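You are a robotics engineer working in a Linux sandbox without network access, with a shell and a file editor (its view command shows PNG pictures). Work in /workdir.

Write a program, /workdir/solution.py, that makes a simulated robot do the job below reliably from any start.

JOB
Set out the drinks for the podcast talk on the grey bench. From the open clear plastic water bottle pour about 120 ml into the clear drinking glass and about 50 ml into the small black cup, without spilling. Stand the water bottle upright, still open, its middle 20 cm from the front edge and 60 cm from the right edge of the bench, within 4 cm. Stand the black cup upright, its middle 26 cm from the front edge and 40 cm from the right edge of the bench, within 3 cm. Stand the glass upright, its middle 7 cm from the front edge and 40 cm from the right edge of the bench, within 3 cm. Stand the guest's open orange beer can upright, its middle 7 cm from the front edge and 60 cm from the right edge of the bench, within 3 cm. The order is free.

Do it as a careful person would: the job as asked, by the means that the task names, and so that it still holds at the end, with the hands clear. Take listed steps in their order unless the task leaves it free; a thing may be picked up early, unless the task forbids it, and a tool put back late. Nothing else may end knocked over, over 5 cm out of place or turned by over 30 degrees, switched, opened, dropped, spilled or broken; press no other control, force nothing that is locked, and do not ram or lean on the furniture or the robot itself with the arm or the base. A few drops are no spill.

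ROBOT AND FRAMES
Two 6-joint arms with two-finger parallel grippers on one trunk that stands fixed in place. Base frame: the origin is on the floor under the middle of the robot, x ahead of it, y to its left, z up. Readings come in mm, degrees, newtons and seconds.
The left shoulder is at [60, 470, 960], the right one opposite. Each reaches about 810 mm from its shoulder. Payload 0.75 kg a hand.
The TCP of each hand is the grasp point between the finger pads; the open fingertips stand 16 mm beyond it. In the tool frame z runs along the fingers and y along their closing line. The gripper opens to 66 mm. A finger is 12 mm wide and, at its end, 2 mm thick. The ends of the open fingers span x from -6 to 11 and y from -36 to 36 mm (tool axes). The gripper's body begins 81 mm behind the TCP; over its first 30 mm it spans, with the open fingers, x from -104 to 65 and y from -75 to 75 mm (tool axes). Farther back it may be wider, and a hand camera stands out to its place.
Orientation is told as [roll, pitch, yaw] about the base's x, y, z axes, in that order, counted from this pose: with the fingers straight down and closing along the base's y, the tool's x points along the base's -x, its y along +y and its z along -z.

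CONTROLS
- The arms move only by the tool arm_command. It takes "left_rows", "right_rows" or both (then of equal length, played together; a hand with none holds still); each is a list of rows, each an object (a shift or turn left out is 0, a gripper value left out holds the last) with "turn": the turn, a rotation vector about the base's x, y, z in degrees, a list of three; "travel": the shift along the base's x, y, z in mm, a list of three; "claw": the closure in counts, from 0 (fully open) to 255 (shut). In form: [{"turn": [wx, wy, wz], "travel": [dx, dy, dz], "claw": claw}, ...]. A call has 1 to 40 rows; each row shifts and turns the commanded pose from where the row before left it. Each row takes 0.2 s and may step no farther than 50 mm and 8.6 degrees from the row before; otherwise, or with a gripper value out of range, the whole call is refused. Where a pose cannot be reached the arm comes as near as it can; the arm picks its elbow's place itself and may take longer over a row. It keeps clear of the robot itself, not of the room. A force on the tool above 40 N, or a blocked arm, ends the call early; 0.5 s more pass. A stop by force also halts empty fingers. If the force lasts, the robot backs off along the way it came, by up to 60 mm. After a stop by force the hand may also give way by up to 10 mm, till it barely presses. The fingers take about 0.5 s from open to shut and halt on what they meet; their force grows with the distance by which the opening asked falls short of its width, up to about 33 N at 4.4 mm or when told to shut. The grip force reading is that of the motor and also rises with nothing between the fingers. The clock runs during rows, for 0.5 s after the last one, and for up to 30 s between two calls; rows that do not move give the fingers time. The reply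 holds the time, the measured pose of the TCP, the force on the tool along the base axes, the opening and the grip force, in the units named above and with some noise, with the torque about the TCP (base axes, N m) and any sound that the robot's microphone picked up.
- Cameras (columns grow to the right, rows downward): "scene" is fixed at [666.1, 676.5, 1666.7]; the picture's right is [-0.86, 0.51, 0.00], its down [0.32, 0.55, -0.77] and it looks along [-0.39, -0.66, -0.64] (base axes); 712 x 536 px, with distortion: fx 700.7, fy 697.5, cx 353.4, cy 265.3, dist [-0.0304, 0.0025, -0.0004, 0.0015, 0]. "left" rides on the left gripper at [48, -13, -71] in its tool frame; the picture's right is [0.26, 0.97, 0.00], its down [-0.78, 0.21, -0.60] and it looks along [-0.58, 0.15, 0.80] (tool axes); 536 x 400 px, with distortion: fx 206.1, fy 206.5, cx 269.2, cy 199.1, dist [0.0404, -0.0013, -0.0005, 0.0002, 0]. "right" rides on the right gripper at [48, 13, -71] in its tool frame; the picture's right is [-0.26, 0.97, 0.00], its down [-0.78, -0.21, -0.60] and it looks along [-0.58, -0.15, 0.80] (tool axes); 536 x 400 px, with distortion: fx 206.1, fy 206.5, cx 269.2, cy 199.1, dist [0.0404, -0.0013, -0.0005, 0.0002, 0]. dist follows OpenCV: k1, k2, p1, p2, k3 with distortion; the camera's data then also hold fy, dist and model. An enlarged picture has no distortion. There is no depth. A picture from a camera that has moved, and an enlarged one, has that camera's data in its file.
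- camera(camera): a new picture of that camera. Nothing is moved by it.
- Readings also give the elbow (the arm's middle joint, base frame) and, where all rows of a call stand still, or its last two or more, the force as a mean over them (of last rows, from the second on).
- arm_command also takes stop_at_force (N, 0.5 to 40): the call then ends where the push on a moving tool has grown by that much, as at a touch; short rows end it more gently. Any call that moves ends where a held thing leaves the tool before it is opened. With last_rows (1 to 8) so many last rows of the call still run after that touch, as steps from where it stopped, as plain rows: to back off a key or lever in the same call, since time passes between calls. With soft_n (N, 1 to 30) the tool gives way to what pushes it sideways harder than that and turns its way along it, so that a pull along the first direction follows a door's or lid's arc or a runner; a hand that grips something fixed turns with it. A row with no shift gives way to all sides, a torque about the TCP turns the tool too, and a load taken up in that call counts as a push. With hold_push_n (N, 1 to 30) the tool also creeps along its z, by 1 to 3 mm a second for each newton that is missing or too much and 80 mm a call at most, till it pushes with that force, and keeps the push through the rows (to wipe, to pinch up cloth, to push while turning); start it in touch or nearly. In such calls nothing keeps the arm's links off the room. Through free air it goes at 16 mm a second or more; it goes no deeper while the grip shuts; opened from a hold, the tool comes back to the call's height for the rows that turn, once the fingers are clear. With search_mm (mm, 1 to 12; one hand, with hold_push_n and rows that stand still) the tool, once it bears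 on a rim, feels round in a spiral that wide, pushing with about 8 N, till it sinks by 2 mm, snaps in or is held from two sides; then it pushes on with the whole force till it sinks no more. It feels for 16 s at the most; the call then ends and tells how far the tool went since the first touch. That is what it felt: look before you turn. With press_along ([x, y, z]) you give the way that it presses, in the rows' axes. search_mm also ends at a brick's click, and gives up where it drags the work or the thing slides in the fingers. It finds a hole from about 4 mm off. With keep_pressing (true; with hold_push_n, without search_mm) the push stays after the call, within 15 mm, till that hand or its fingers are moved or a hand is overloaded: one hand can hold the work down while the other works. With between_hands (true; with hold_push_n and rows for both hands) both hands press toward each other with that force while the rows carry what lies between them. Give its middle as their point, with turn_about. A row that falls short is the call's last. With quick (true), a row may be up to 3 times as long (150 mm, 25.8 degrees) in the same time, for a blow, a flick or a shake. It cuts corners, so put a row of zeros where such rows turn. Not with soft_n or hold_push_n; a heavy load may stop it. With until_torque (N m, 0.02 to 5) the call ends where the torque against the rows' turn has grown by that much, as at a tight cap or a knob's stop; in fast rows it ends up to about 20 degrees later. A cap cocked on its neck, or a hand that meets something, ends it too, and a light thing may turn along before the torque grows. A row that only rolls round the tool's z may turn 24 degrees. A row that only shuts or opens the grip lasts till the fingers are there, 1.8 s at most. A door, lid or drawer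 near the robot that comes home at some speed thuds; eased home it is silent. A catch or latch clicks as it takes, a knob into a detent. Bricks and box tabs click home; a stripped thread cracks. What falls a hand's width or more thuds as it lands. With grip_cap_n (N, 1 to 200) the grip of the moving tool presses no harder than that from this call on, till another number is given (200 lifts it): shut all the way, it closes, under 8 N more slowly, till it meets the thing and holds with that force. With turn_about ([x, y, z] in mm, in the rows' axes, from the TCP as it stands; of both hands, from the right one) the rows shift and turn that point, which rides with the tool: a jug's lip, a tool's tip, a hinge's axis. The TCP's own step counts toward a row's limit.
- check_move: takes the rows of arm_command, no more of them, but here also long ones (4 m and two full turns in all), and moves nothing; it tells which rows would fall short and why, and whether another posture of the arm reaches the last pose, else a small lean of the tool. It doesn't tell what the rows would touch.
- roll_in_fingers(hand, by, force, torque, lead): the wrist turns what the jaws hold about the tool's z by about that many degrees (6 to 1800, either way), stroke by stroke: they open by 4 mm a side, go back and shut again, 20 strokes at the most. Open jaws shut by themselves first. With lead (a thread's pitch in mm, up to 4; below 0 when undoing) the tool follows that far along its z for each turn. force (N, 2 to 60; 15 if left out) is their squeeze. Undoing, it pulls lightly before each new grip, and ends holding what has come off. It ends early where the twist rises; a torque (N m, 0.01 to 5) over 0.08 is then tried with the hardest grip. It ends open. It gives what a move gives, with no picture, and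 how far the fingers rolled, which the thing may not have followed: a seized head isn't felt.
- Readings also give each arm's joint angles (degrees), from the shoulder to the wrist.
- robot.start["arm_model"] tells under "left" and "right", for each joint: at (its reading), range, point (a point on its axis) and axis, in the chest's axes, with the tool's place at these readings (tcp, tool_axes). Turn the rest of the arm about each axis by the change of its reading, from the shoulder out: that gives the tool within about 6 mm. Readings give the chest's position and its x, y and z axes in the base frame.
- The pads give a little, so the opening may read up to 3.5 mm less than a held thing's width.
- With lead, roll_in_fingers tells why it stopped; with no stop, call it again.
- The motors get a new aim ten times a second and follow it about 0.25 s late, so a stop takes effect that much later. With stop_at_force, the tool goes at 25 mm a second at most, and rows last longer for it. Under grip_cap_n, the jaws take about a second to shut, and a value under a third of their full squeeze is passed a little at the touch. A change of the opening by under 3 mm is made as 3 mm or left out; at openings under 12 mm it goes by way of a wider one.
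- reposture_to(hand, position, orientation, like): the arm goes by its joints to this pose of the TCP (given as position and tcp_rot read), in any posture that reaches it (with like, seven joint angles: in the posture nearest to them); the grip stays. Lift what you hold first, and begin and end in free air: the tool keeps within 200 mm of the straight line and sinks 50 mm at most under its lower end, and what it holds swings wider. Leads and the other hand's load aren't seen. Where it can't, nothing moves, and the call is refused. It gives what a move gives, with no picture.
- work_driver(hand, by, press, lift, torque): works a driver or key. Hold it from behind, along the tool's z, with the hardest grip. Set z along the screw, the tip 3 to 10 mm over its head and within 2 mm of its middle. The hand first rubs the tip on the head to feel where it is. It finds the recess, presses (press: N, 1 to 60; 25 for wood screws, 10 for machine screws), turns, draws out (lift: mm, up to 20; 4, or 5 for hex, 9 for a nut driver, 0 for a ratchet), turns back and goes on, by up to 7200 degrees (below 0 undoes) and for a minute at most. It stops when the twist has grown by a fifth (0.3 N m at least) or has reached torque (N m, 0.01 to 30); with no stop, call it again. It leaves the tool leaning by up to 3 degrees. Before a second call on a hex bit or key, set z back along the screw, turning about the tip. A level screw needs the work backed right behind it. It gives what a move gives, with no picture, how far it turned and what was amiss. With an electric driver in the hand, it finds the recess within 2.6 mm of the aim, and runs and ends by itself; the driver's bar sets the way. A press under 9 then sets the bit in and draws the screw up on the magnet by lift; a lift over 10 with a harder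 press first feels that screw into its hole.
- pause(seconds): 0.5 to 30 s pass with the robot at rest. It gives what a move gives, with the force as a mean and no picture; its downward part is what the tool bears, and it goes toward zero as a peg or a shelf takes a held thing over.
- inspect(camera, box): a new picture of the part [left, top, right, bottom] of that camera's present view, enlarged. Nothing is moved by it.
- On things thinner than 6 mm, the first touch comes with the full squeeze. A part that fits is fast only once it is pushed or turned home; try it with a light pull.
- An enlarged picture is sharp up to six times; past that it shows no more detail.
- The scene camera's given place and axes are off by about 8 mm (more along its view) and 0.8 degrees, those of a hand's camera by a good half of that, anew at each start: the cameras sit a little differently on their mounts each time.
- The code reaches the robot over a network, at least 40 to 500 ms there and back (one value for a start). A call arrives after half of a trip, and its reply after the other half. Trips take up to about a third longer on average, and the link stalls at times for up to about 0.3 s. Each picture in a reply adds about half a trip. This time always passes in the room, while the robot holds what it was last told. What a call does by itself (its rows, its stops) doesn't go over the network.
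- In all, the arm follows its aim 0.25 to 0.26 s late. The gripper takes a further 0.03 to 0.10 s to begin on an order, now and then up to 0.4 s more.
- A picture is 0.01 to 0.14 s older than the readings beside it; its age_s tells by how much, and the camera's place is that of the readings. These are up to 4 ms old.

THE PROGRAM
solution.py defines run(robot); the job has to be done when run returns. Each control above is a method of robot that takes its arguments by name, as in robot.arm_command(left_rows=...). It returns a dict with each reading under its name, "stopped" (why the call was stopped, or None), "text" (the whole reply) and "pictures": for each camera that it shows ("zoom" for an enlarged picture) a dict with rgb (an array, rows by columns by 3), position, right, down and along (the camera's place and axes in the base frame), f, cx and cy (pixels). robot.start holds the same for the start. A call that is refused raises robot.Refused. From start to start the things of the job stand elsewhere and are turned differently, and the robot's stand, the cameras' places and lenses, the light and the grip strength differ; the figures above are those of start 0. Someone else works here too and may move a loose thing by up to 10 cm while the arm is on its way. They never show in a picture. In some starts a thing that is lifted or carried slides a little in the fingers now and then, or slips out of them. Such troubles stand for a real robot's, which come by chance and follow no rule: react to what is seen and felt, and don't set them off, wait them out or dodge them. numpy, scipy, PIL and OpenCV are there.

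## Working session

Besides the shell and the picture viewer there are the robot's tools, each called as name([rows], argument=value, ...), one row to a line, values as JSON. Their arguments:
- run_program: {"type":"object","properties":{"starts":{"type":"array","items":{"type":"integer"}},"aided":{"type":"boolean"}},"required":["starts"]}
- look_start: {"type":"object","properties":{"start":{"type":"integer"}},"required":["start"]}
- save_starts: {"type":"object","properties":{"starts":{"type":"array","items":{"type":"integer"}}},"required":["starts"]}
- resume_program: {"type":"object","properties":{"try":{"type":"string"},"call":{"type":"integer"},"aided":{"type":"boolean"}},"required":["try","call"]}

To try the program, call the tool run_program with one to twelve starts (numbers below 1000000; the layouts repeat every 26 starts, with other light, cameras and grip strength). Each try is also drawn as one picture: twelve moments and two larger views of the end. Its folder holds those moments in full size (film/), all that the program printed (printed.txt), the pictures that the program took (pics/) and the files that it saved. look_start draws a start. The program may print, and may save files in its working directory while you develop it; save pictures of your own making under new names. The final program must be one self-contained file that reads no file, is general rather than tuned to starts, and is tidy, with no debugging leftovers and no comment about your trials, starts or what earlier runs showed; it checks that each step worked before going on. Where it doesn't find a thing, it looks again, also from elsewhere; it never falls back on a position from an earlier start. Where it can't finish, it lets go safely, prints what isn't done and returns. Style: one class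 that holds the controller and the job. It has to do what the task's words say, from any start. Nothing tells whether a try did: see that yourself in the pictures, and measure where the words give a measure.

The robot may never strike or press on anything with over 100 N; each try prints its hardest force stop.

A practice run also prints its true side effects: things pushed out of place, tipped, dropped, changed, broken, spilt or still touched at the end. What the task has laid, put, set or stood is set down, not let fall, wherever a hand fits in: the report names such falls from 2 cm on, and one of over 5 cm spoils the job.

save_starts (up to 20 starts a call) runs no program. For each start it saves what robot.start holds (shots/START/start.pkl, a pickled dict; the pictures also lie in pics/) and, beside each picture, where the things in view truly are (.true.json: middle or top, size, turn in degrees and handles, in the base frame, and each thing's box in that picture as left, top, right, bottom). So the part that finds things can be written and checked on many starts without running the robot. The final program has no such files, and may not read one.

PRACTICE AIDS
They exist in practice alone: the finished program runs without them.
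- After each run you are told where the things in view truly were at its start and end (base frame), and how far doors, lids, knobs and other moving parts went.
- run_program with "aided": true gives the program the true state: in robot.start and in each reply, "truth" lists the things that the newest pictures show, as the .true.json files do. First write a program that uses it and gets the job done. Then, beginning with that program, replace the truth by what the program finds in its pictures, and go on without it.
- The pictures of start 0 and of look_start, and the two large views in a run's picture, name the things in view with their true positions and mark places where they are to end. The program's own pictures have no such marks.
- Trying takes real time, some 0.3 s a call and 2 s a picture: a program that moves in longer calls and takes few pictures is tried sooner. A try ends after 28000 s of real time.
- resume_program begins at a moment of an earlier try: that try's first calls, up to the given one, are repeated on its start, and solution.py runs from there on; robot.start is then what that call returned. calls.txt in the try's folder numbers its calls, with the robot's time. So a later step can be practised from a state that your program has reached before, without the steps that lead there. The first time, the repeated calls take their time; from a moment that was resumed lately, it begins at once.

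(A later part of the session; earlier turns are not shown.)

```bash
cd /workdir; ls -la . dev runs; wc -l dev/*.py
```

```text
.:
total 44
drwxr-xr-x  7 agent agent 4096 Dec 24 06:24 .
drwxr-xr-x 22 root  root  4096 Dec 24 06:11 ..
drwxr-xr-x  2 agent agent 4096 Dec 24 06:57 dev
drwxr-xr-x  2 agent agent 4096 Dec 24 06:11 pics
drwxr-xr-x 14 agent agent 4096 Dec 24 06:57 runs
drwxr-xr-x 28 agent agent 4096 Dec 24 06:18 shots
-rw-r--r--  1 agent agent 9808 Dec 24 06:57 solution.py
drwxr-xr-x  3 agent agent 4096 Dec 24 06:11 start0

dev:
total 15492
drwxr-xr-x 2 agent agent    4096 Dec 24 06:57 .
drwxr-xr-x 7 agent agent    4096 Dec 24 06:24 ..
-rwxr-xr-x 1 agent agent      78 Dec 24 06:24 b.sh
-rw-r--r-- 1 agent agent    4578 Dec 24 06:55 ba.py
-rw-r--r-- 1 agent agent     782 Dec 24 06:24 e1.py
-rw-r--r-- 1 agent agent     891 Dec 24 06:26 e2.py
-rw-r--r-- 1 agent agent     710 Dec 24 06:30 e3.py
-rw-r--r-- 1 agent agent     505 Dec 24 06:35 e4.py
-rw-r--r-- 1 agent agent    1200 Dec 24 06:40 e5.py
-rw-r--r-- 1 agent agent     768 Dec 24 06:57 e6.py
-rw-r--r-- 1 agent agent    9040 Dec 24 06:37 lib.py
-rw-r--r-- 1 agent agent    1228 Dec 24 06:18 ls.py
-rw-r--r-- 1 agent agent 1587663 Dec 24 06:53 m.png
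-rw-r--r-- 1 agent agent 3263358 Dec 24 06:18 m0.png
-rw-r--r-- 1 agent agent 3247296 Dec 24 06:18 m1.png
-rw-r--r-- 1 agent agent 3314020 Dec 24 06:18 m2.png
-rw-r--r-- 1 agent agent 3300368 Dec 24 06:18 m3.png
-rw-r--r-- 1 agent agent 1063570 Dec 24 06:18 m4.png
-rw-r--r-- 1 agent agent    1082 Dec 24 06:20 mont.py
-rw-r--r-- 1 agent agent    4091 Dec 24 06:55 pba.py
-rw-r--r-- 1 agent agent    1528 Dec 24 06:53 t.py
-rw-r--r-- 1 agent agent    2652 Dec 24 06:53 vis.py

runs:
total 56
drwxr-xr-x 14 agent agent 4096 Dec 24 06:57 .
drwxr-xr-x  7 agent agent 4096 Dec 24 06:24 ..
drwxr-xr-x  4 agent agent 4096 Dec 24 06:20 003_start3
drwxr-xr-x  4 agent agent 4096 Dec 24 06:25 004_start4
drwxr-xr-x  4 agent agent 4096 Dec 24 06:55 005_start10
drwxr-xr-x  4 agent agent 4096 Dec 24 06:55 005_start4
drwxr-xr-x  4 agent agent 4096 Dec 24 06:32 006_start10
drwxr-xr-x  4 agent agent 4096 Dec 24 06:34 007_start10
drwxr-xr-x  4 agent agent 4096 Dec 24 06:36 008_start10
drwxr-xr-x  4 agent agent 4096 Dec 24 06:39 009_start10
drwxr-xr-x  4 agent agent 4096 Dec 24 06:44 010_start10
drwxr-xr-x  4 agent agent 4096 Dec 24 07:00 011_start10
drwxr-xr-x  4 agent agent 4096 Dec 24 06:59 011_start4
drwxr-xr-x  4 agent agent 4096 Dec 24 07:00 011_start5
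   78 dev/ba.py
   14 dev/e1.py
   14 dev/e2.py
   13 dev/e3.py
   12 dev/e4.py
   23 dev/e5.py
   17 dev/e6.py
  161 dev/lib.py
   15 dev/ls.py
   18 dev/mont.py
   51 dev/pba.py
   24 dev/t.py
   45 dev/vis.py
  485 total
```

```bash
cd /workdir; cat dev/lib.py; cat dev/vis.py
```

```text
import numpy as np, json, pickle, cv2, builtins
_LOG=[]
def lp(*a): _LOG.append(' '.join(str(x) for x in a))
from scipy.spatial.transform import Rotation as Rot
np.set_printoptions(suppress=True,linewidth=200)
R0=np.diag([-1.,1,-1])
SH={'left':np.array([60.,470,960]),'right':np.array([60.,-470,960])}
def rv(v): return Rot.from_rotvec(np.asarray(v,float),degrees=True).as_matrix()
def torv(R): return Rot.from_matrix(R).as_rotvec(degrees=True)
def rpy2R(a): return Rot.from_euler('xyz',a,degrees=True).as_matrix()@R0
def ori(az,down,roll=0):
    """fingers point along azimuth az, 'down' degrees below the horizontal, rolled about them"""
    return rv([0,0,az])@rv([0,down-90,0])@R0@rv([0,0,roll])
def azim(h,p): return np.degrees(np.arctan2(p[1]-SH[h][1],p[0]-SH[h][0]))
LU,LF,LT,OFF=305.9,300.,199.7,11.25
RT=np.array([[0,0,1.],[0,1,0],[-1,0,0]])
LIM=np.array([[-175,175],[-104,70],[2,178],[-175,175],[-105,126],[-175,175.]])
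SG={'right':np.ones(6),'left':np.array([-1,1,1,-1,1,-1.])}
def J6(j): return np.array([j[0],j[1],j[3],j[4],j[5],j[6]],float)
def fk(h,q):
    q=q*SG[h]; A=rv([0,0,q[0]]); e=SH[h]+A@rv([0,q[1]+OFF,0])@[0,0,LU]
    B=A@rv([0,q[1]+q[2]-90,0]); w=e+B[:,0]*LF
    R=B@rv([q[3],0,0])@rv([0,q[4],0])@rv([q[5],0,0])@RT
    return w+R[:,2]*LT,R
def ik(h,p,R,near=None):
    w=np.asarray(p)-R[:,2]*LT-SH[h]; r=np.hypot(w[0],w[1]); d=np.linalg.norm(w)
    c=(d*d-LU*LU-LF*LF)/(2*LU*LF)
    if abs(c)>1: return None
    bend=np.arccos(c); el=np.arctan2(w[2],r)+np.arctan2(LF*np.sin(bend),LU+LF*c)
    q1=np.degrees(np.arctan2(w[1],w[0])); q2=90-np.degrees(el)-OFF; q3=np.degrees(bend)+OFF
    M=(rv([0,0,q1])@rv([0,q2+q3-90,0])).T@R@RT.T
    out=[]
    for sg in (1,-1):
        q5=sg*np.degrees(np.arccos(np.clip(M[0,0],-1,1)))
        q4=np.degrees(np.arctan2(sg*M[1,0],-sg*M[2,0])); q6=np.degrees(np.arctan2(sg*M[0,1],sg*M[0,2]))
        out.append(np.array([q1,q2,q3,q4,q5,q6])*SG[h])
    near=np.zeros(6) if near is None else near
    return min(out,key=lambda q:abs(q[3]-near[3])+abs(q[5]-near[5]))
def okq(q,m=3): return q is not None and np.all(q>LIM[:,0]+m) and np.all(q<LIM[:,1]-m)
KNOWN=['time_s','chest position','chest axes',"right joints allow a turn about the tool's z of","left joints allow a turn about the tool's z of"]
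class D:
    def __init__(s,robot):
        s.r=robot; s.last=robot.start; s.log=[]
        s.cmd={h:s.pose(h) for h in SH}; s.truth={}; s.upd(robot.start)
    def upd(s,r):
        if 'left_position' in r: s.last=r
        for t in r.get('truth') or []: s.truth[t['name']]=t
        return r
    def pose(s,h): return np.array(s.last[h+'_position'],float),rpy2R(s.last[h+'_tcp_rot'])
    def q(s,h): return J6(s.last[h+'_joint angles'])
    def goj(s,h,q,**k): return s.go(h,*fk(h,q),**k)
    def repo(s,h,q):
        p,R=fk(h,q); a=Rot.from_matrix(R@R0).as_euler('xyz',degrees=True)
        r=s.upd(s.r.reposture_to(hand=h,position=p.tolist(),orientation=a.tolist(),like=[q[0],q[1],0,*q[2:]])); s.cmd[h]=(p,R); s.say(h,'repo')
    def rows(s,h,p,R,v=40,w=8):
        p0,Ra=s.cmd[h]; d=np.asarray(p,float)-p0; t=torv(R@Ra.T)
        n=max(1,int(np.ceil(max(np.linalg.norm(d)/v,np.linalg.norm(t)/w))))
        s.cmd[h]=(np.asarray(p,float),R)
        return [{'travel':(d/n).tolist(),'turn':(t/n).tolist()} for _ in range(n)]
    def play(s,h,rows,**k):
        for i in range(0,len(rows),40):
            r=s.upd(s.r.arm_command(**{h+'_rows':rows[i:i+40]},**k))
            sh=[l for l in r['text'].split('\n') if l.split(':')[0] not in KNOWN and not l.startswith(('left_','right_'))]
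            if sh: lp('TEXT',sh)
            if any('short' in l for l in sh): s.cmd[h]=s.pose(h); break
            if r['stopped']: lp('STOPPED',r['stopped']); s.cmd[h]=s.pose(h); break
        return r
    def go(s,h,p,R=None,v=40,w=8,say=True,**k):
        R=s.cmd[h][1] if R is None else R
        if not okq(ik(h,p,R),1): lp('UNREACH',p,ik(h,p,R)); return None
        r=s.play(h,s.rows(h,p,R,v,w),**k)
        if say: s.say(h)
        return r
    def say(s,h,tag=''):
        q,Q=s.pose(h); p,R=s.cmd[h]
        j=s.q(h); jc=ik(h,p,R,j)
        lp(tag,'t',s.last['time_s'],h[0],q,'err',np.round(q-p,1),'J',j,'dJ',np.round(jc-j,1) if jc is not None else None,'w',s.last[h+'_gripper_width'],s.last[h+'_grip_force'])
    def settle(s,h,p,R,n=2):
        for i in range(n):
            q,Q=s.pose(h); c,C=s.cmd[h]
            s.go(h,c+(p-q),R@Q.T@C,say=False)
        q,Q=s.pose(h); lp('settled',np.round(q-p,1),np.round(torv(Q@R.T),1))
    def claw(s,h,c,n=3,**k):
        r=s.play(h,[{'claw':c}]*n,**k); s.say(h,'claw'); return r
    def rec(s,tag,r,key):
        p=dict(r['pictures'][key]); s.upd(r)
        s.log.append(dict(tag=tag,pic=p,state={k:v for k,v in s.last.items() if k not in('pictures','text','truth','arm_model')},truth=dict(s.truth)))
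        return p
    def cam(s,c,tag=''): return s.rec(c+':'+tag,s.r.camera(camera=c),c)
    def zoom(s,c,box,tag=''): return s.rec(c+'Z:'+tag,s.r.inspect(camera=c,box=[int(b) for b in box]),'zoom')
    def zoom3(s,c,P,half,tag='',ref=None):
        p=ref or s.r.start['pictures']['scene']
        (u,v),z=proj(p,P); k=half*p['f']/z; H,W=p['rgb'].shape[:2]
        return s.zoom(c,[max(0,u-k*1.33),max(0,v-k),min(W,u+k*1.33),min(H,v+k)],tag)
    def xy(s,n): return np.array(s.truth[n]['centre'][:2])
    def save(s): pickle.dump(s.log,open('log.pkl','wb')); open('log.txt','w').write('\n'.join(_LOG)+'\n')
    def tr(s,n,tag=''):
        t=s.truth[n]; lp(tag,n,t['centre'],'tilt',t['tilt'],'yaw',t['yaw'],t['foot_top_z'])
def proj(p,P):
    c=np.asarray(P,float)-p['position']; z=c@p['along']; x=c@p['right']/z; y=c@p['down']/z
    if 'dist' in p:
        k1,k2,p1,p2,k3=p['dist']; r=x*x+y*y; g=1+k1*r+k2*r*r
        x,y=x*g+2*p1*x*y+p2*(r+2*x*x),y*g+p1*(r+2*y*y)+2*p2*x*y
    return np.stack([p['cx']+p['f']*x,p['cy']+p.get('fy',p['f'])*y],-1),z

def pts(h,q):
    q=q*SG[h]; A=rv([0,0,q[0]]); e=SH[h]+A@rv([0,q[1]+OFF,0])@[0,0,LU]
    B=A@rv([0,q[1]+q[2]-90,0]); return e,e+B[:,0]*LF
def jac(h,q):
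    p,R=fk(h,q); return np.array([(fk(h,q+np.eye(6)[j]*.01)[0]-p)/np.radians(.01) for j in range(6)]).T
class M(D):
    """joint-lag compensating mover"""
    def __init__(s,robot):
        super().__init__(robot); s.load={h:0. for h in SH}; s.data=[]; s.dir={h:np.zeros(6) for h in SH}; s.qc={}
        s.fix={h:np.zeros((2,6)) for h in SH}
    def sync(s,h,q): s.repo(h,np.array(q,float)); s.qc[h]=np.array(q,float)
    def lag(s,h,q,dr):
        Jz=jac(h,q)[2]/1000; L=s.load[h]
        up=np.array([.2,-.75-2.8*abs(Jz[1]),-.5-1.1*abs(Jz[2]),.4,-.3,.3]); dn=np.array([-.2,0,.1,-.2,.2,-.2])
        lo=np.minimum(up,dn); hi=np.maximum(up,dn)
        t=L*Jz*np.array([0,.3,.3,1.5,1.5,1.5])
        lo=lo+np.where(t<0,1.4,.6)*t+s.fix[h][0]; hi=hi+np.where(t>0,1.4,.6)*t+s.fix[h][1]
        return lo,hi
    def path(s,h,poses,**k):
        q=s.q(h); q0=q.copy(); lagc=s.qc[h]-q; rows=[]; dr=np.zeros(6); ref=q.copy()
        for p,R in poses:
            qn=ik(h,p,R,q)
            if not okq(qn,1): lp('UNREACH',p,qn); s.save(); raise RuntimeError('unreach')
            mv=np.abs(qn-ref)>.08; lo,hi=s.lag(h,qn,dr)
            dr=np.where(mv,np.sign(qn-ref),dr); ref=np.where(mv,qn,ref)
            lagc=np.where(dr>0,hi,np.where(dr<0,lo,lagc)); q=qn
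            rows+=s.rows(h,*fk(h,qn+lagc),v=49,w=8.5)
        s.qc[h]=q+lagc; r=s.play(h,rows,**k)
        m=s.q(h); moved=(np.abs(m-q0)>.15)&(dr!=0)
        s.data.append(dict(h=h,q=m,c=s.qc[h].copy(),dr=dr,q0=q0,load=s.load[h],des=q))
        for j in range(6):
            if dr[j]!=0: s.fix[h][int(dr[j]>0),j]+=np.clip(q[j]-m[j],-1,1)*.6
        s.say(h,'path miss %s %s'%(np.round(s.pose(h)[0]-p,1),np.round(torv(s.pose(h)[1]@R.T),1)))
        return r
    def mv(s,h,p,R,v=30,w=6,tol=None,about=None,**k):
        for it in range(5):
            p0,Ra=s.pose(h); t=torv(R@Ra.T); a=np.zeros(3) if about is None else np.asarray(about,float)
            A=p0+Ra@a; B=p+R@a
            n=max(1,int(np.ceil(max(np.linalg.norm(p-p0)/v,np.linalg.norm(t)/w))))
            P=[]
            for f in np.arange(1,n+1)/n:
                Q=rv(t*f)@Ra; P.append((A+(B-A)*f-Q@a,Q))
            r=s.path(h,P,**k)
            if tol is None or np.linalg.norm(s.pose(h)[0]-p)<tol: break
        return r
    def save(s): super().save(); pickle.dump(s.data,open('data.pkl','wb'))
CAM={h:np.array([48,13*(1 if h=='right' else -1),-71.]) for h in SH}
def camaxes(h):
    y=1 if h=='right' else -1
    M=np.array([[-.2588*y,.9659,0],[-.7799,-.209*y,-.59],[-.57,-.1527*y,.8074]]).T; u,_,v=np.linalg.svd(M); return u@v
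def look(h,C,T,roll=0,off=0):
    """tool pose that puts the hand camera at C with T 'off' degrees above the picture's middle"""
    d=np.asarray(T,float)-C; az=np.degrees(np.arctan2(d[1],d[0])); dn=np.degrees(np.arctan2(-d[2],np.hypot(d[0],d[1])))
    R=ori(az,dn+35.2-off); a=camaxes(h); v=R@(a[:,2]*np.cos(np.radians(off))-a[:,1]*np.sin(np.radians(off)))
    R=Rot.align_vectors([d],[v])[0].as_matrix()@R; R=rv(d/np.linalg.norm(d)*roll)@R
    return np.asarray(C,float)-R@CAM[h],R
def camR(p):
    M=np.stack([p['right'],p['down'],p['along']],1); u,_,v=np.linalg.svd(M); return u@v
def rays(p,uv):
    K=np.array([[p['f'],0,p['cx']],[0,p.get('fy',p['f']),p['cy']],[0,0,1]])
    x=cv2.undistortPoints(np.asarray(uv,float).reshape(-1,1,2),K,np.asarray(p.get('dist',np.zeros(5)))).reshape(-1,2)
    x=np.c_[x,np.ones(len(x))]; return x/np.linalg.norm(x,axis=1,keepdims=True)
def gray(p):
    return (255*(p['rgb'].astype(np.float32).mean(2)/255)**.7)
def segments(p,mask=None,minlen=14):
    g=gray(p).astype(np.uint8)
    S=cv2.createLineSegmentDetector(cv2.LSD_REFINE_STD,.8,.7,1.5).detect(g)[0].reshape(-1,2,2).astype(float)+.125
    L=np.linalg.norm(S[:,0]-S[:,1],axis=1); ok=L>minlen
    if mask is not None:
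        for f in (.15,.5,.85):
            m=np.clip((S[:,0]*f+S[:,1]*(1-f)).astype(int),0,[g.shape[1]-1,g.shape[0]-1]); ok&=mask[m[:,1],m[:,0]]>0
    return S[ok],L[ok]
def manhattan(p,mask=None,prior=np.zeros(3),sig=4.,dbg=False):
    S,L=segments(p,mask); R=rv(prior)@camR(p)
    a=rays(p,S[:,0])@R.T; b=rays(p,S[:,1])@R.T
    n=np.cross(a,b); n/=np.linalg.norm(n,axis=1,keepdims=True); m=a+b; m/=np.linalg.norm(m,axis=1,keepdims=True)
    sd=np.radians(.12+25/L**1.15)
    sep=np.sqrt(np.maximum(1-m**2,.02))
    g=np.arange(-3,3.01,.25)*sig; W=np.stack(np.meshgrid(g,g,g),-1).reshape(-1,3); W=W[np.linalg.norm(W,axis=1)<=3*sig]
    Rs=Rot.from_rotvec(W,degrees=True).as_matrix().astype(np.float32)
    e=np.einsum('wij,nj->wni',Rs,n.astype(np.float32))/np.hypot(sd[:,None]*sep,np.radians(sig*.14)).astype(np.float32)
    sc=np.exp(-.5*(e**2).min(2))@np.sqrt(L/20)-.25*((W/sig)**2).sum(1)
    Q=Rs[sc.argmax()].astype(float)
    for it in range(8):
        N=n@Q.T; s=np.hypot(sd[:,None]*sep,np.radians(sig*.14)*.6**it); k=np.abs(N/s).argmin(1); i=np.arange(len(N))
        r=N[i,k]/s[i,k]; w=np.exp(-r*r/6)*(sep[i,k]>.2); J=np.cross(N,np.eye(3)[k])/s[i,k][:,None]
        H=(J.T*w)@J+np.eye(3)/np.radians(sig)**2
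        Q=Rot.from_rotvec(-np.linalg.solve(H,(J.T*w)@r+np.radians(torv(Q))/np.radians(sig)**2)).as_matrix()@Q
    cov=np.linalg.inv(H)*(180/np.pi)**2
    if dbg:
        im=p['rgb'].copy()
        for s_,k_,w_ in zip(S,k,w): cv2.line(im,tuple(s_[0].astype(int)),tuple(s_[1].astype(int)),[(255,0,0),(0,255,0),(0,100,255)][k_] if w_>.4 else (255,255,0),1)
        return torv(Q@rv(prior)),cov,im
    return torv(Q@rv(prior)),cov
def handmask(h):
    m=np.full((400,536),255,np.uint8)
    for P in ([(0,250),(200,160),(228,185),(190,400),(0,400)],[(536,150),(325,125),(320,170),(440,400),(536,400)]):
        P=np.array(P)
        if h=='left': P=P*[-1,1]+[540,0]
        cv2.fillPoly(m,[P],0)
    return m
```

```bash
cd /workdir; cat dev/ba.py; cat dev/pba.py; cat dev/e5.py; cat dev/e6.py
```

```text
import sys; sys.path.insert(0,'/workdir/dev')
from lib import *
from scipy.optimize import least_squares
from scipy.sparse import lil_matrix
import itertools
def camR(p):
    M=np.stack([p['right'],p['down'],p['along']],1); u,_,v=np.linalg.svd(M); return u@v
def norm(p,uv):
    K=np.array([[p['f'],0,p['cx']],[0,p.get('fy',p['f']),p['cy']],[0,0,1]])
    return cv2.undistortPoints(np.asarray(uv,float).reshape(-1,1,2),K,np.asarray(p.get('dist',np.zeros(5)))).reshape(-1,2)
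def run_ba(views,fmask):
    sift=cv2.SIFT_create(3000,contrastThreshold=0.015)
    F=[]
    for v in views:
        p=v['pic']; g=cv2.cvtColor(p['rgb'],cv2.COLOR_RGB2GRAY)
        m=fmask.get(v['tag'].split(':')[0])
        k,d=sift.detectAndCompute(g,m); d=np.sqrt(d/d.sum(1,keepdims=True))
        F.append((norm(p,[q.pt for q in k]),d))
    par={}
    def find(a):
        while par.setdefault(a,a)!=a: a=par[a]
        return a
    bf=cv2.BFMatcher()
    for i,j in itertools.combinations(range(len(views)),2):
        M=[m for m,n in bf.knnMatch(F[i][1],F[j][1],2) if m.distance<.72*n.distance]
        if len(M)<15: continue
        a=F[i][0][[m.queryIdx for m in M]]; b=F[j][0][[m.trainIdx for m in M]]
        E,ok=cv2.findEssentialMat(a,b,np.eye(3),cv2.RANSAC,.999,0.004)
        if ok is None or ok.sum()<12: continue
        for m,o in zip(M,ok.ravel()):
            if o: par[find((i,m.queryIdx))]=find((j,m.trainIdx))
    T={}
    for a in list(par): T.setdefault(find(a),[]).append(a)
    T=[t for t in T.values() if len(t)>=3 and len({i for i,_ in t})==len(t)]
    C0=np.array([v['pic']['position'] for v in views]); R0_=np.array([camR(v['pic']) for v in views])
    X=[];obs=[]
    for t in T:
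        A=np.zeros((3,3));b=np.zeros(3)
        for i,k in t:
            d=R0_[i]@np.r_[F[i][0][k],1]; d/=np.linalg.norm(d); P=np.eye(3)-np.outer(d,d); A+=P; b+=P@C0[i]
        if np.linalg.eigvalsh(A)[0]<0.02: continue
        x=np.linalg.solve(A,b)
        if min((x-C0[i])@R0_[i][:,2] for i,_ in t)<120: continue
        obs+=[(i,len(X),*F[i][0][k]) for i,k in t]; X.append(x)
    X=np.array(X); obs=np.array(obs); n=len(views)
    ci=obs[:,0].astype(int); pi=obs[:,1].astype(int); uv=obs[:,2:]
    C=C0.copy(); R=R0_.copy(); sc=np.array([v['tag'].startswith('scene') for v in views])
    sp=np.where(sc,8,15.); sr=np.radians(np.where(sc,.8,5.))
    for it in range(60):
        c=np.einsum('nji,nj->ni',R[ci],X[pi]-C[ci]); z=np.maximum(c[:,2:],30); r=(c[:,:2]/z-uv)*206/.4
        s=max(1.5,40*.8**it); w=1/(1+(r**2).sum(1)/s**2)
        Jc=np.zeros((len(c),2,3)); Jc[:,0,0]=Jc[:,1,1]=1; Jc[:,:,2]=-c[:,:2]/z; Jc*=(206/.4/z)[:,:,None]
        JX=Jc@R[ci].transpose(0,2,1); d=X[pi]-C[ci]
        JR=np.cross(JX,d[:,None,:]); JC=np.concatenate([-JX,JR],2)
        U=np.zeros((n,6,6)); np.add.at(U,ci,w[:,None,None]*JC.transpose(0,2,1)@JC)
        V=np.zeros((len(X),3,3)); np.add.at(V,pi,w[:,None,None]*JX.transpose(0,2,1)@JX); V+=np.eye(3)*1e-4
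        W=np.zeros((len(X),n,6,3)); W[pi,ci]=w[:,None,None]*JC.transpose(0,2,1)@JX; W=W.reshape(len(X),6*n,3)
        gc=np.zeros((n,6)); np.add.at(gc,ci,np.einsum('n,nij,ni->nj',w,JC,r)); gx=np.zeros((len(X),3)); np.add.at(gx,pi,np.einsum('n,nij,ni->nj',w,JX,r))
        pr=np.c_[np.repeat(sp[:,None],3,1),np.repeat(sr[:,None],3,1)]**-2
        e=np.c_[C-C0,Rot.from_matrix(R@R0_.transpose(0,2,1)).as_rotvec()]
        Vi=np.linalg.inv(V); WV=W@Vi
        S=np.diag(pr.ravel())-np.tensordot(WV,W,([0,2],[0,2]))
        for i in range(n): S[6*i:6*i+6,6*i:6*i+6]+=U[i]
        g=(gc+pr*e).ravel()-np.einsum('pij,pj->i',WV,gx)
        dc=-np.linalg.solve(S,g); dx=-np.einsum('pij,pj->pi',Vi,gx+np.einsum('pij,i->pj',W,dc)); dc=dc.reshape(n,6)
        C+=dc[:,:3]; R=Rot.from_rotvec(dc[:,3:]).as_matrix()@R; X+=dx
    print('pts',len(X),'obs',len(obs),'median res px',np.median(np.linalg.norm(r,axis=1))*.4)
    run_ba.obs=(ci[w>.3],pi[w>.3],uv[w>.3]); return C,R,np.bincount(ci[w>.3],minlength=n),X
def fingermask(views,h):
    st=np.array([cv2.GaussianBlur(v['pic']['rgb'].max(2),(0,0),1) for v in views if v['tag'].startswith(h+':')])
    m=(np.percentile(st,80,0)<75).astype(np.uint8); m[:130]=0
    return (1-cv2.dilate(m,np.ones((15,15))))*255
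if __name__=='__main__':
    L=pickle.load(open(sys.argv[1]+'/log.pkl','rb'))
    C,R,cnt,X=run_ba(L,{h:fingermask(L,h) for h in SH})
    pickle.dump((C,R,cnt,X),open(sys.argv[1]+"/ba.pkl","wb")); pickle.dump(run_ba.obs,open(sys.argv[1]+"/obs.pkl","wb"))
    for v,c,r,k in zip(L,C,R,cnt):
        print(f"{v['tag']:28s}",k,np.round(c-v['pic']['position'],1),np.round(torv(r@camR(v['pic']).T),2))
import sys,time; sys.path.insert(0,'/workdir/dev')
exec(open('/workdir/dev/lib.py').read()); exec(open('/workdir/dev/vis.py').read())
from scipy.optimize import least_squares
def axes(h,q):
    qq=q*SG[h]; A=rv([0,0,qq[0]]); e,w=pts(h,q); B=A@rv([0,qq[1]+qq[2]-90,0]); C=B@rv([qq[3],0,0]); p,R=fk(h,q)
    return np.array([[0,0,1.],A[:,1],A[:,1],B[:,0],C[:,1],R[:,2]]),np.array([SH[h],SH[h],e,w,w,w]),p,R
def grav(h,q):
    ax,pt,p,R=axes(h,q); e,w=pts(h,q)
    M=[(0.8,(SH[h]+e)/2,1),(0.75,(e+w)/2,2),(0.15,w+R[:,2]*40,4),(0.55,w+R[:,2]*100-R[:,0]*20,5)]
    return np.array([sum(np.cross(c-pt[j],[0,0,-9.81*m])@ax[j] for m,c,k in M if k>=j)/1000 for j in range(6)])
for run in sys.argv[1:]:
    L=pickle.load(open(f'/workdir/runs/{run}/log.pkl','rb')); ci,pi,uv=pickle.load(open(f'/workdir/runs/{run}/obs.pkl','rb'))
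    k=np.bincount(pi)[pi]>=2; ci,pi,uv=ci[k],np.unique(pi[k],return_inverse=True)[1],uv[k]
    H=[v['tag'].split(':')[0] for v in L]; C0=np.array([v['pic']['position'] for v in L]); Rc=np.array([camR(v['pic']) for v in L])
    K=[None if h=='scene' else (*axes(h,J6(v['state'][h+'_joint angles'])),grav(h,J6(v['state'][h+'_joint angles']))) for v,h in zip(L,H)]
    li=[];LN=[];LM=[];LL=[]
    for i,(v,h) in enumerate(zip(L,H)):
        S,Ln=segments(v['pic'],None if h=='scene' else handmask(h),25); a=rays(v['pic'],S[:,0]); b=rays(v['pic'],S[:,1])
        n=np.cross(a,b); LN.append(n/np.linalg.norm(n,axis=1,keepdims=True)); m=a+b; LM.append(m/np.linalg.norm(m,axis=1,keepdims=True)); LL.append(Ln); li+=[i]*len(Ln)
    LN,LM,LL,li=np.vstack(LN),np.vstack(LM),np.concatenate(LL),np.array(li)
    blocks={'mount':(6,[4,4,4,.4,.4,.4]),'off':(6,[2.]*6),'sag':(6,[.3,.3,.3,2,2,2]),'back':(6,[1.]*6),'base':(6,[4,4,4,3,3,3]),'toolrot':(3,[3.]*3)}
    def poses(x,use):
        C=C0.copy(); R=Rc.copy(); per=sum(blocks[b][0] for b in use)
        for i,h in enumerate(H):
            if h=='scene': C[i]+=x[:3]; R[i]=rv(x[3:6])@R[i]; continue
            o=6+per*(h=='left'); ax,pt,p,T,g=K[i]; dq=np.zeros(6); w=np.zeros(3); t=np.zeros(3)
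            for b in use:
                y=x[o:o+blocks[b][0]]; o+=len(y)
                if b=='mount': t+=T@y[:3]; w+=T@y[3:]
                if b=='off': dq+=y
                if b=='sag': dq+=y*g
                if b=='back': dq+=y*np.tanh(g/.05)
                if b=='base': w+=y[3:]; t+=y[:3]+np.cross(np.radians(y[3:]),C0[i]-p)
                if b=='toolrot': w+=T@y; t+=np.cross(np.radians(T@y),C0[i]-p)
            w+=dq@ax; t+=np.radians(dq)@np.cross(ax,C0[i]-pt); C[i]+=t; R[i]=rv(w)@R[i]
        return C,R
    def res(x,use,sig,lw):
        C,R=poses(x,use); d=np.einsum('nij,nj->ni',R[ci],np.c_[uv,np.ones(len(uv))]); d/=np.linalg.norm(d,axis=1,keepdims=True)
        P=np.eye(3)-d[:,:,None]*d[:,None,:]; wt=np.ones(len(d))
        for it in range(2):
            A=np.zeros((pi.max()+1,3,3)); b=np.zeros((pi.max()+1,3)); np.add.at(A,pi,P*wt[:,None,None]); np.add.at(b,pi,np.einsum('nij,nj->ni',P,C[ci])*wt[:,None])
            X=np.linalg.solve(A,b[...,None])[...,0]; wt=1/((X[pi]-C[ci])**2).sum(1)
        c=np.einsum('nji,nj->ni',R[ci],X[pi]-C[ci]); r=(c[:,:2]/c[:,2:]-uv)*206
        n=np.einsum('nij,nj->ni',R[li],LN); m=np.einsum('nij,nj->ni',R[li],LM); e=n/np.sqrt(np.maximum(1-m**2,.02))*LL[:,None]/2
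        e=e[np.arange(len(e)),np.abs(e).argmin(1)]
        return np.r_[r.ravel(),np.tanh(e/lw)*lw,x/sig*.3]
    for use in (['mount','base'],['mount','off'],['mount','off','sag'],['mount','off','sag','back'],['mount','base','toolrot'],['mount','off','sag','back','base','toolrot']):
        s1=np.concatenate([blocks[b][1] for b in use]); sig=np.r_[8,8,8,.8,.8,.8,s1,s1]; x=np.zeros(len(sig))
        for lw in (2,.7): o=least_squares(res,x,args=(use,sig,lw),loss='soft_l1',f_scale=.4,x_scale=sig,max_nfev=12); x=o.x
        n=len(uv)*2; print(run,use,'cost',round(o.cost,1),'med px',np.round(np.median(np.hypot(*o.fun[:n].reshape(-1,2).T)),3),'lines<.2',(np.abs(o.fun[n:n+len(li)])<.2).sum())
        if len(use) in (2,4,6): print('   R',np.round(x[6:6+len(s1)],1)); print('   L',np.round(x[6+len(s1):],1))
def run(robot):
    d=M(robot); h='right'; B='water bottle'
    try: body(d,h,B)
    finally: d.save()
def body(d,h,B):
    b=d.xy(B); az=azim(h,b)-25; u=np.array([np.cos(np.radians(az)),np.sin(np.radians(az)),0])
    R=ori(az,10); P=np.r_[b,915]; G=np.r_[d.xy('glass'),915]
    d.sync(h,ik(h,P-u*150+[0,0,250],ori(az,25),np.array([0,0,0,100,-30,-100])))
    d.mv(h,P-u*100+[0,0,170],R,tol=3)
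    d.mv(h,P+[0,0,170],R,v=15,tol=1.5)
    d.mv(h,P+[0,0,90],R,v=6); d.tr(B)
    d.claw(h,255,5); d.cam(h); d.tr(B); d.load[h]=3.5
    p0,Ra=d.pose(h)
    d.mv(h,p0+[0,0,40],R,v=8,tol=3); d.cam(h); d.tr(B)
    d.sync('left',ik('left',*look('left',np.array([400,150,1250.]),G+[0,0,45],off=5,roll=160)))
    pl=d.cam('left')
    side=np.cross(u,[0,0,1.]); m=R.T@(np.array([0,0,1128-p0[2]])+side*12)
    def at(t,hh):
        Q=rv(u*t)@R; return G+[0,0,92+hh]-side*10-Q@m,Q
    p,Q=at(60,50); d.mv(h,np.r_[p[:2],p0[2]+40],R,v=15); d.mv(h,p,Q,v=15,w=4,tol=4)
    for t in [64,68,72,74,76,78,80,82,84,86,70]:
        d.mv(h,*at(t,np.interp(t,[60,80],[50,30])),about=m,w=1.5 if t!=70 else 6)
        d.cam(h,str(t)); d.zoom3('scene',G+[0,40,80],110,str(t)); d.zoom3('left',G+[0,0,60],90,str(t),ref=pl); d.tr(B,t)
def run(robot):
    d=M(robot); h='right'; rng=np.random.default_rng(5); d.cam('scene'); Q=[]
    while len(Q)<48:
        p=rng.uniform([300,-460,1130],[520,-130,1260]); 
        if p[1]>-230 and p[2]<1210: continue
        low=len(Q)%2
        R=ori(rng.uniform(-5,70),rng.uniform(-5,25) if low else rng.uniform(35,88),rng.uniform(-100,100) if rng.random()<.6 else 0)
        if low and rng.random()<.3: R=R@rv([0,0,rng.choice([-1,1])*70])
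        q=ik(h,p,R,np.zeros(6))
        if not okq(q,8) or abs(q[4])<15 or np.linalg.norm((p-R[:,2]*200-SH[h])[:2])<190: continue
        Q.append(q)
    Q.sort(key=lambda q:(q[4]<0,q[3]))
    for q in Q:
        try: d.sync(h,q)
        except robot.Refused as e: lp('refused',q,e); continue
        d.cam(h,'')
    d.save()
```

```bash
cd /workdir; for s in 10 4 5; do (timeout 280 python3 dev/ba.py runs/011_start$s > /tmp/ba_$s.txt 2>&1; head -1 /tmp/ba_$s.txt); done; head -60 /tmp/ba_10.txt
```

```text
Traceback (most recent call last):
Traceback (most recent call last):
Traceback (most recent call last):
Traceback (most recent call last):
  File "/workdir/dev/ba.py", line 75, in <module>
    C,R,cnt,X=run_ba(L,{h:fingermask(L,h) for h in SH})
                          ~~~~~~~~~~^^^^^
  File "/workdir/dev/ba.py", line 71, in fingermask
    m=(np.percentile(st,80,0)<75).astype(np.uint8); m[:130]=0
       ~~~~~~~~~~~~~^^^^^^^^^
IndexError: index -1 is out of bounds for axis 0 with size 0
```

```bash
cd /workdir; sed -i "s/{h:fingermask(L,h) for h in SH}/{h:fingermask(L,h) for h in SH if any(v['tag'].startswith(h) for v in L)}/" dev/ba.py; export OMP_NUM_THREADS=1; for s in 10 4; do (timeout 500 python3 dev/ba.py runs/011_start$s > /tmp/ba_$s.txt 2>&1; head -1 /tmp/ba_$s.txt) & done; wait; timeout 200 python3 dev/ba.py runs/011_start5 > /tmp/ba_5.txt 2>&1;  head -60 /tmp/ba_10.txt
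```

```text
pts 254 obs 1490 median res px 0.30874308328006206
pts 295 obs 2166 median res px 0.35970468609176787
pts 295 obs 2166 median res px 0.35970468609176787
scene:                       5 [ 3.9 -1.1  3.9] [-0.92  0.58 -0.46]
right:                       26 [  0.8  -5.7 -12.2] [0.81 1.31 2.17]
right:                       35 [-1.9  1.4 -9.5] [1.2  0.17 2.08]
right:                       33 [ -2.6  -0.6 -11.7] [0.88 0.29 2.15]
right:                       34 [-5.8 -1.  -8.8] [1.53 0.25 1.66]
right:                       33 [-6.9  7.8 -4.3] [ 1.31 -1.27  0.91]
right:                       55 [-4.   1.8 -6.9] [1.04 0.03 0.35]
right:                       39 [-7.2  1.1 -8.5] [ 0.91 -0.29  0.45]
right:                       51 [-3.7  2.3 -2.5] [ 1.33 -0.78  0.6 ]
right:                       29 [-0.  -3.1 -0.5] [ 1.47 -0.25 -0.1 ]
right:                       7 [ 1.2 14.6  1.8] [ 0.17 -1.27 -0.52]
right:                       15 [3.  7.2 3.9] [ 0.74 -1.31  0.3 ]
right:                       32 [-0.7  6.5  4.9] [ 0.47 -0.86 -0.31]
right:                       55 [-1.2 -1.1  0.6] [ 1.68 -1.19  0.29]
right:                       24 [-3.1  4.4  2.9] [ 1.06 -1.24 -0.14]
right:                       10 [ 6.2  4.5 13.3] [-1.66 -0.01  0.19]
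right:                       45 [-1.2  0.6  2.4] [ 0.4  -1.45 -0.25]
right:                       38 [-2.8 -1.6  0.3] [ 1.23 -0.72 -0.28]
right:                       49 [-3.9  2.1  2. ] [ 1.31 -0.91 -0.61]
right:                       30 [ 1.2 -1.   1.9] [ 0.46 -1.2   0.03]
right:                       57 [-4.9  1.2 -2.2] [ 1.69 -1.15 -0.17]
right:                       44 [ 1.7 -2.4 -0.5] [ 1.48 -0.53  0.18]
right:                       38 [ 2.  -0.5  7.8] [ 1.8  -0.44 -0.46]
right:                       22 [-3.5  4.   6.1] [ 1.93 -1.56  0.14]
right:                       26 [-2.  -6.7  2.6] [ 0.86 -0.6  -0.64]
right:                       53 [-0.2 -0.4  4.1] [ 0.87 -0.94 -0.26]
right:                       28 [ 6.5 -3.2  4.2] [ 1.12 -1.15 -0.43]
right:                       51 [ 4.6 -2.   1.5] [ 0.85 -0.65 -0.41]
right:                       40 [-4.5  3.4 -6.9] [ 1.74 -2.13 -0.51]
right:                       32 [ 6.7 -1.1  3. ] [ 0.57 -1.06 -0.21]
right:                       56 [-0.9  1.9  2.3] [ 1.17 -0.86  0.01]
right:                       51 [-0.8  4.9  4.5] [ 1.8  -1.46 -0.22]
right:                       47 [ 3.3 -1.9  2.2] [ 0.81 -0.28 -0.21]
right:                       26 [-2.2  2.5  5.5] [ 1.42 -1.05 -0.54]
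right:                       24 [ 4.9 -5.8 -2.1] [ 1.34  0.32 -0.2 ]
right:                       67 [ 4.9 -1.6  2.2] [ 0.72 -0.72 -0.5 ]
right:                       72 [ 1.1 -1.8  2.4] [ 1.06 -0.39 -0.65]
right:                       19 [-3.1 -5.4  1.2] [1.05 1.06 1.73]
right:                       31 [5.  0.3 2.7] [1.3  0.03 2.27]
right:                       38 [ 4.5 -1.3  4.5] [ 1.62 -0.35  1.75]
right:                       27 [5.8 0.3 0.9] [1.06 0.11 1.92]
right:                       25 [ 1.7 -5.4  1. ] [1.24 0.96 2.21]
right:                       55 [ 1.   2.5 -1.3] [ 1.8  -1.26  2.15]
right:                       20 [-2.7 -7.4 -0. ] [1.15 0.39 1.74]
right:                       43 [-7.  -1.2  5.5] [ 2.07 -0.77  1.13]
right:                       24 [-0.8  6.6  6.2] [ 1.67 -1.16  1.62]
right:                       16 [ -2.9  -4.1 -22.2] [ 0.67 -1.26 -0.65]
right:                       16 [  1.1  -6.  -10.4] [ 0.12  0.27 -1.21]
right:                       25 [-0.6 -5.9 -7.7] [ 0.52  0.93 -0.48]
```

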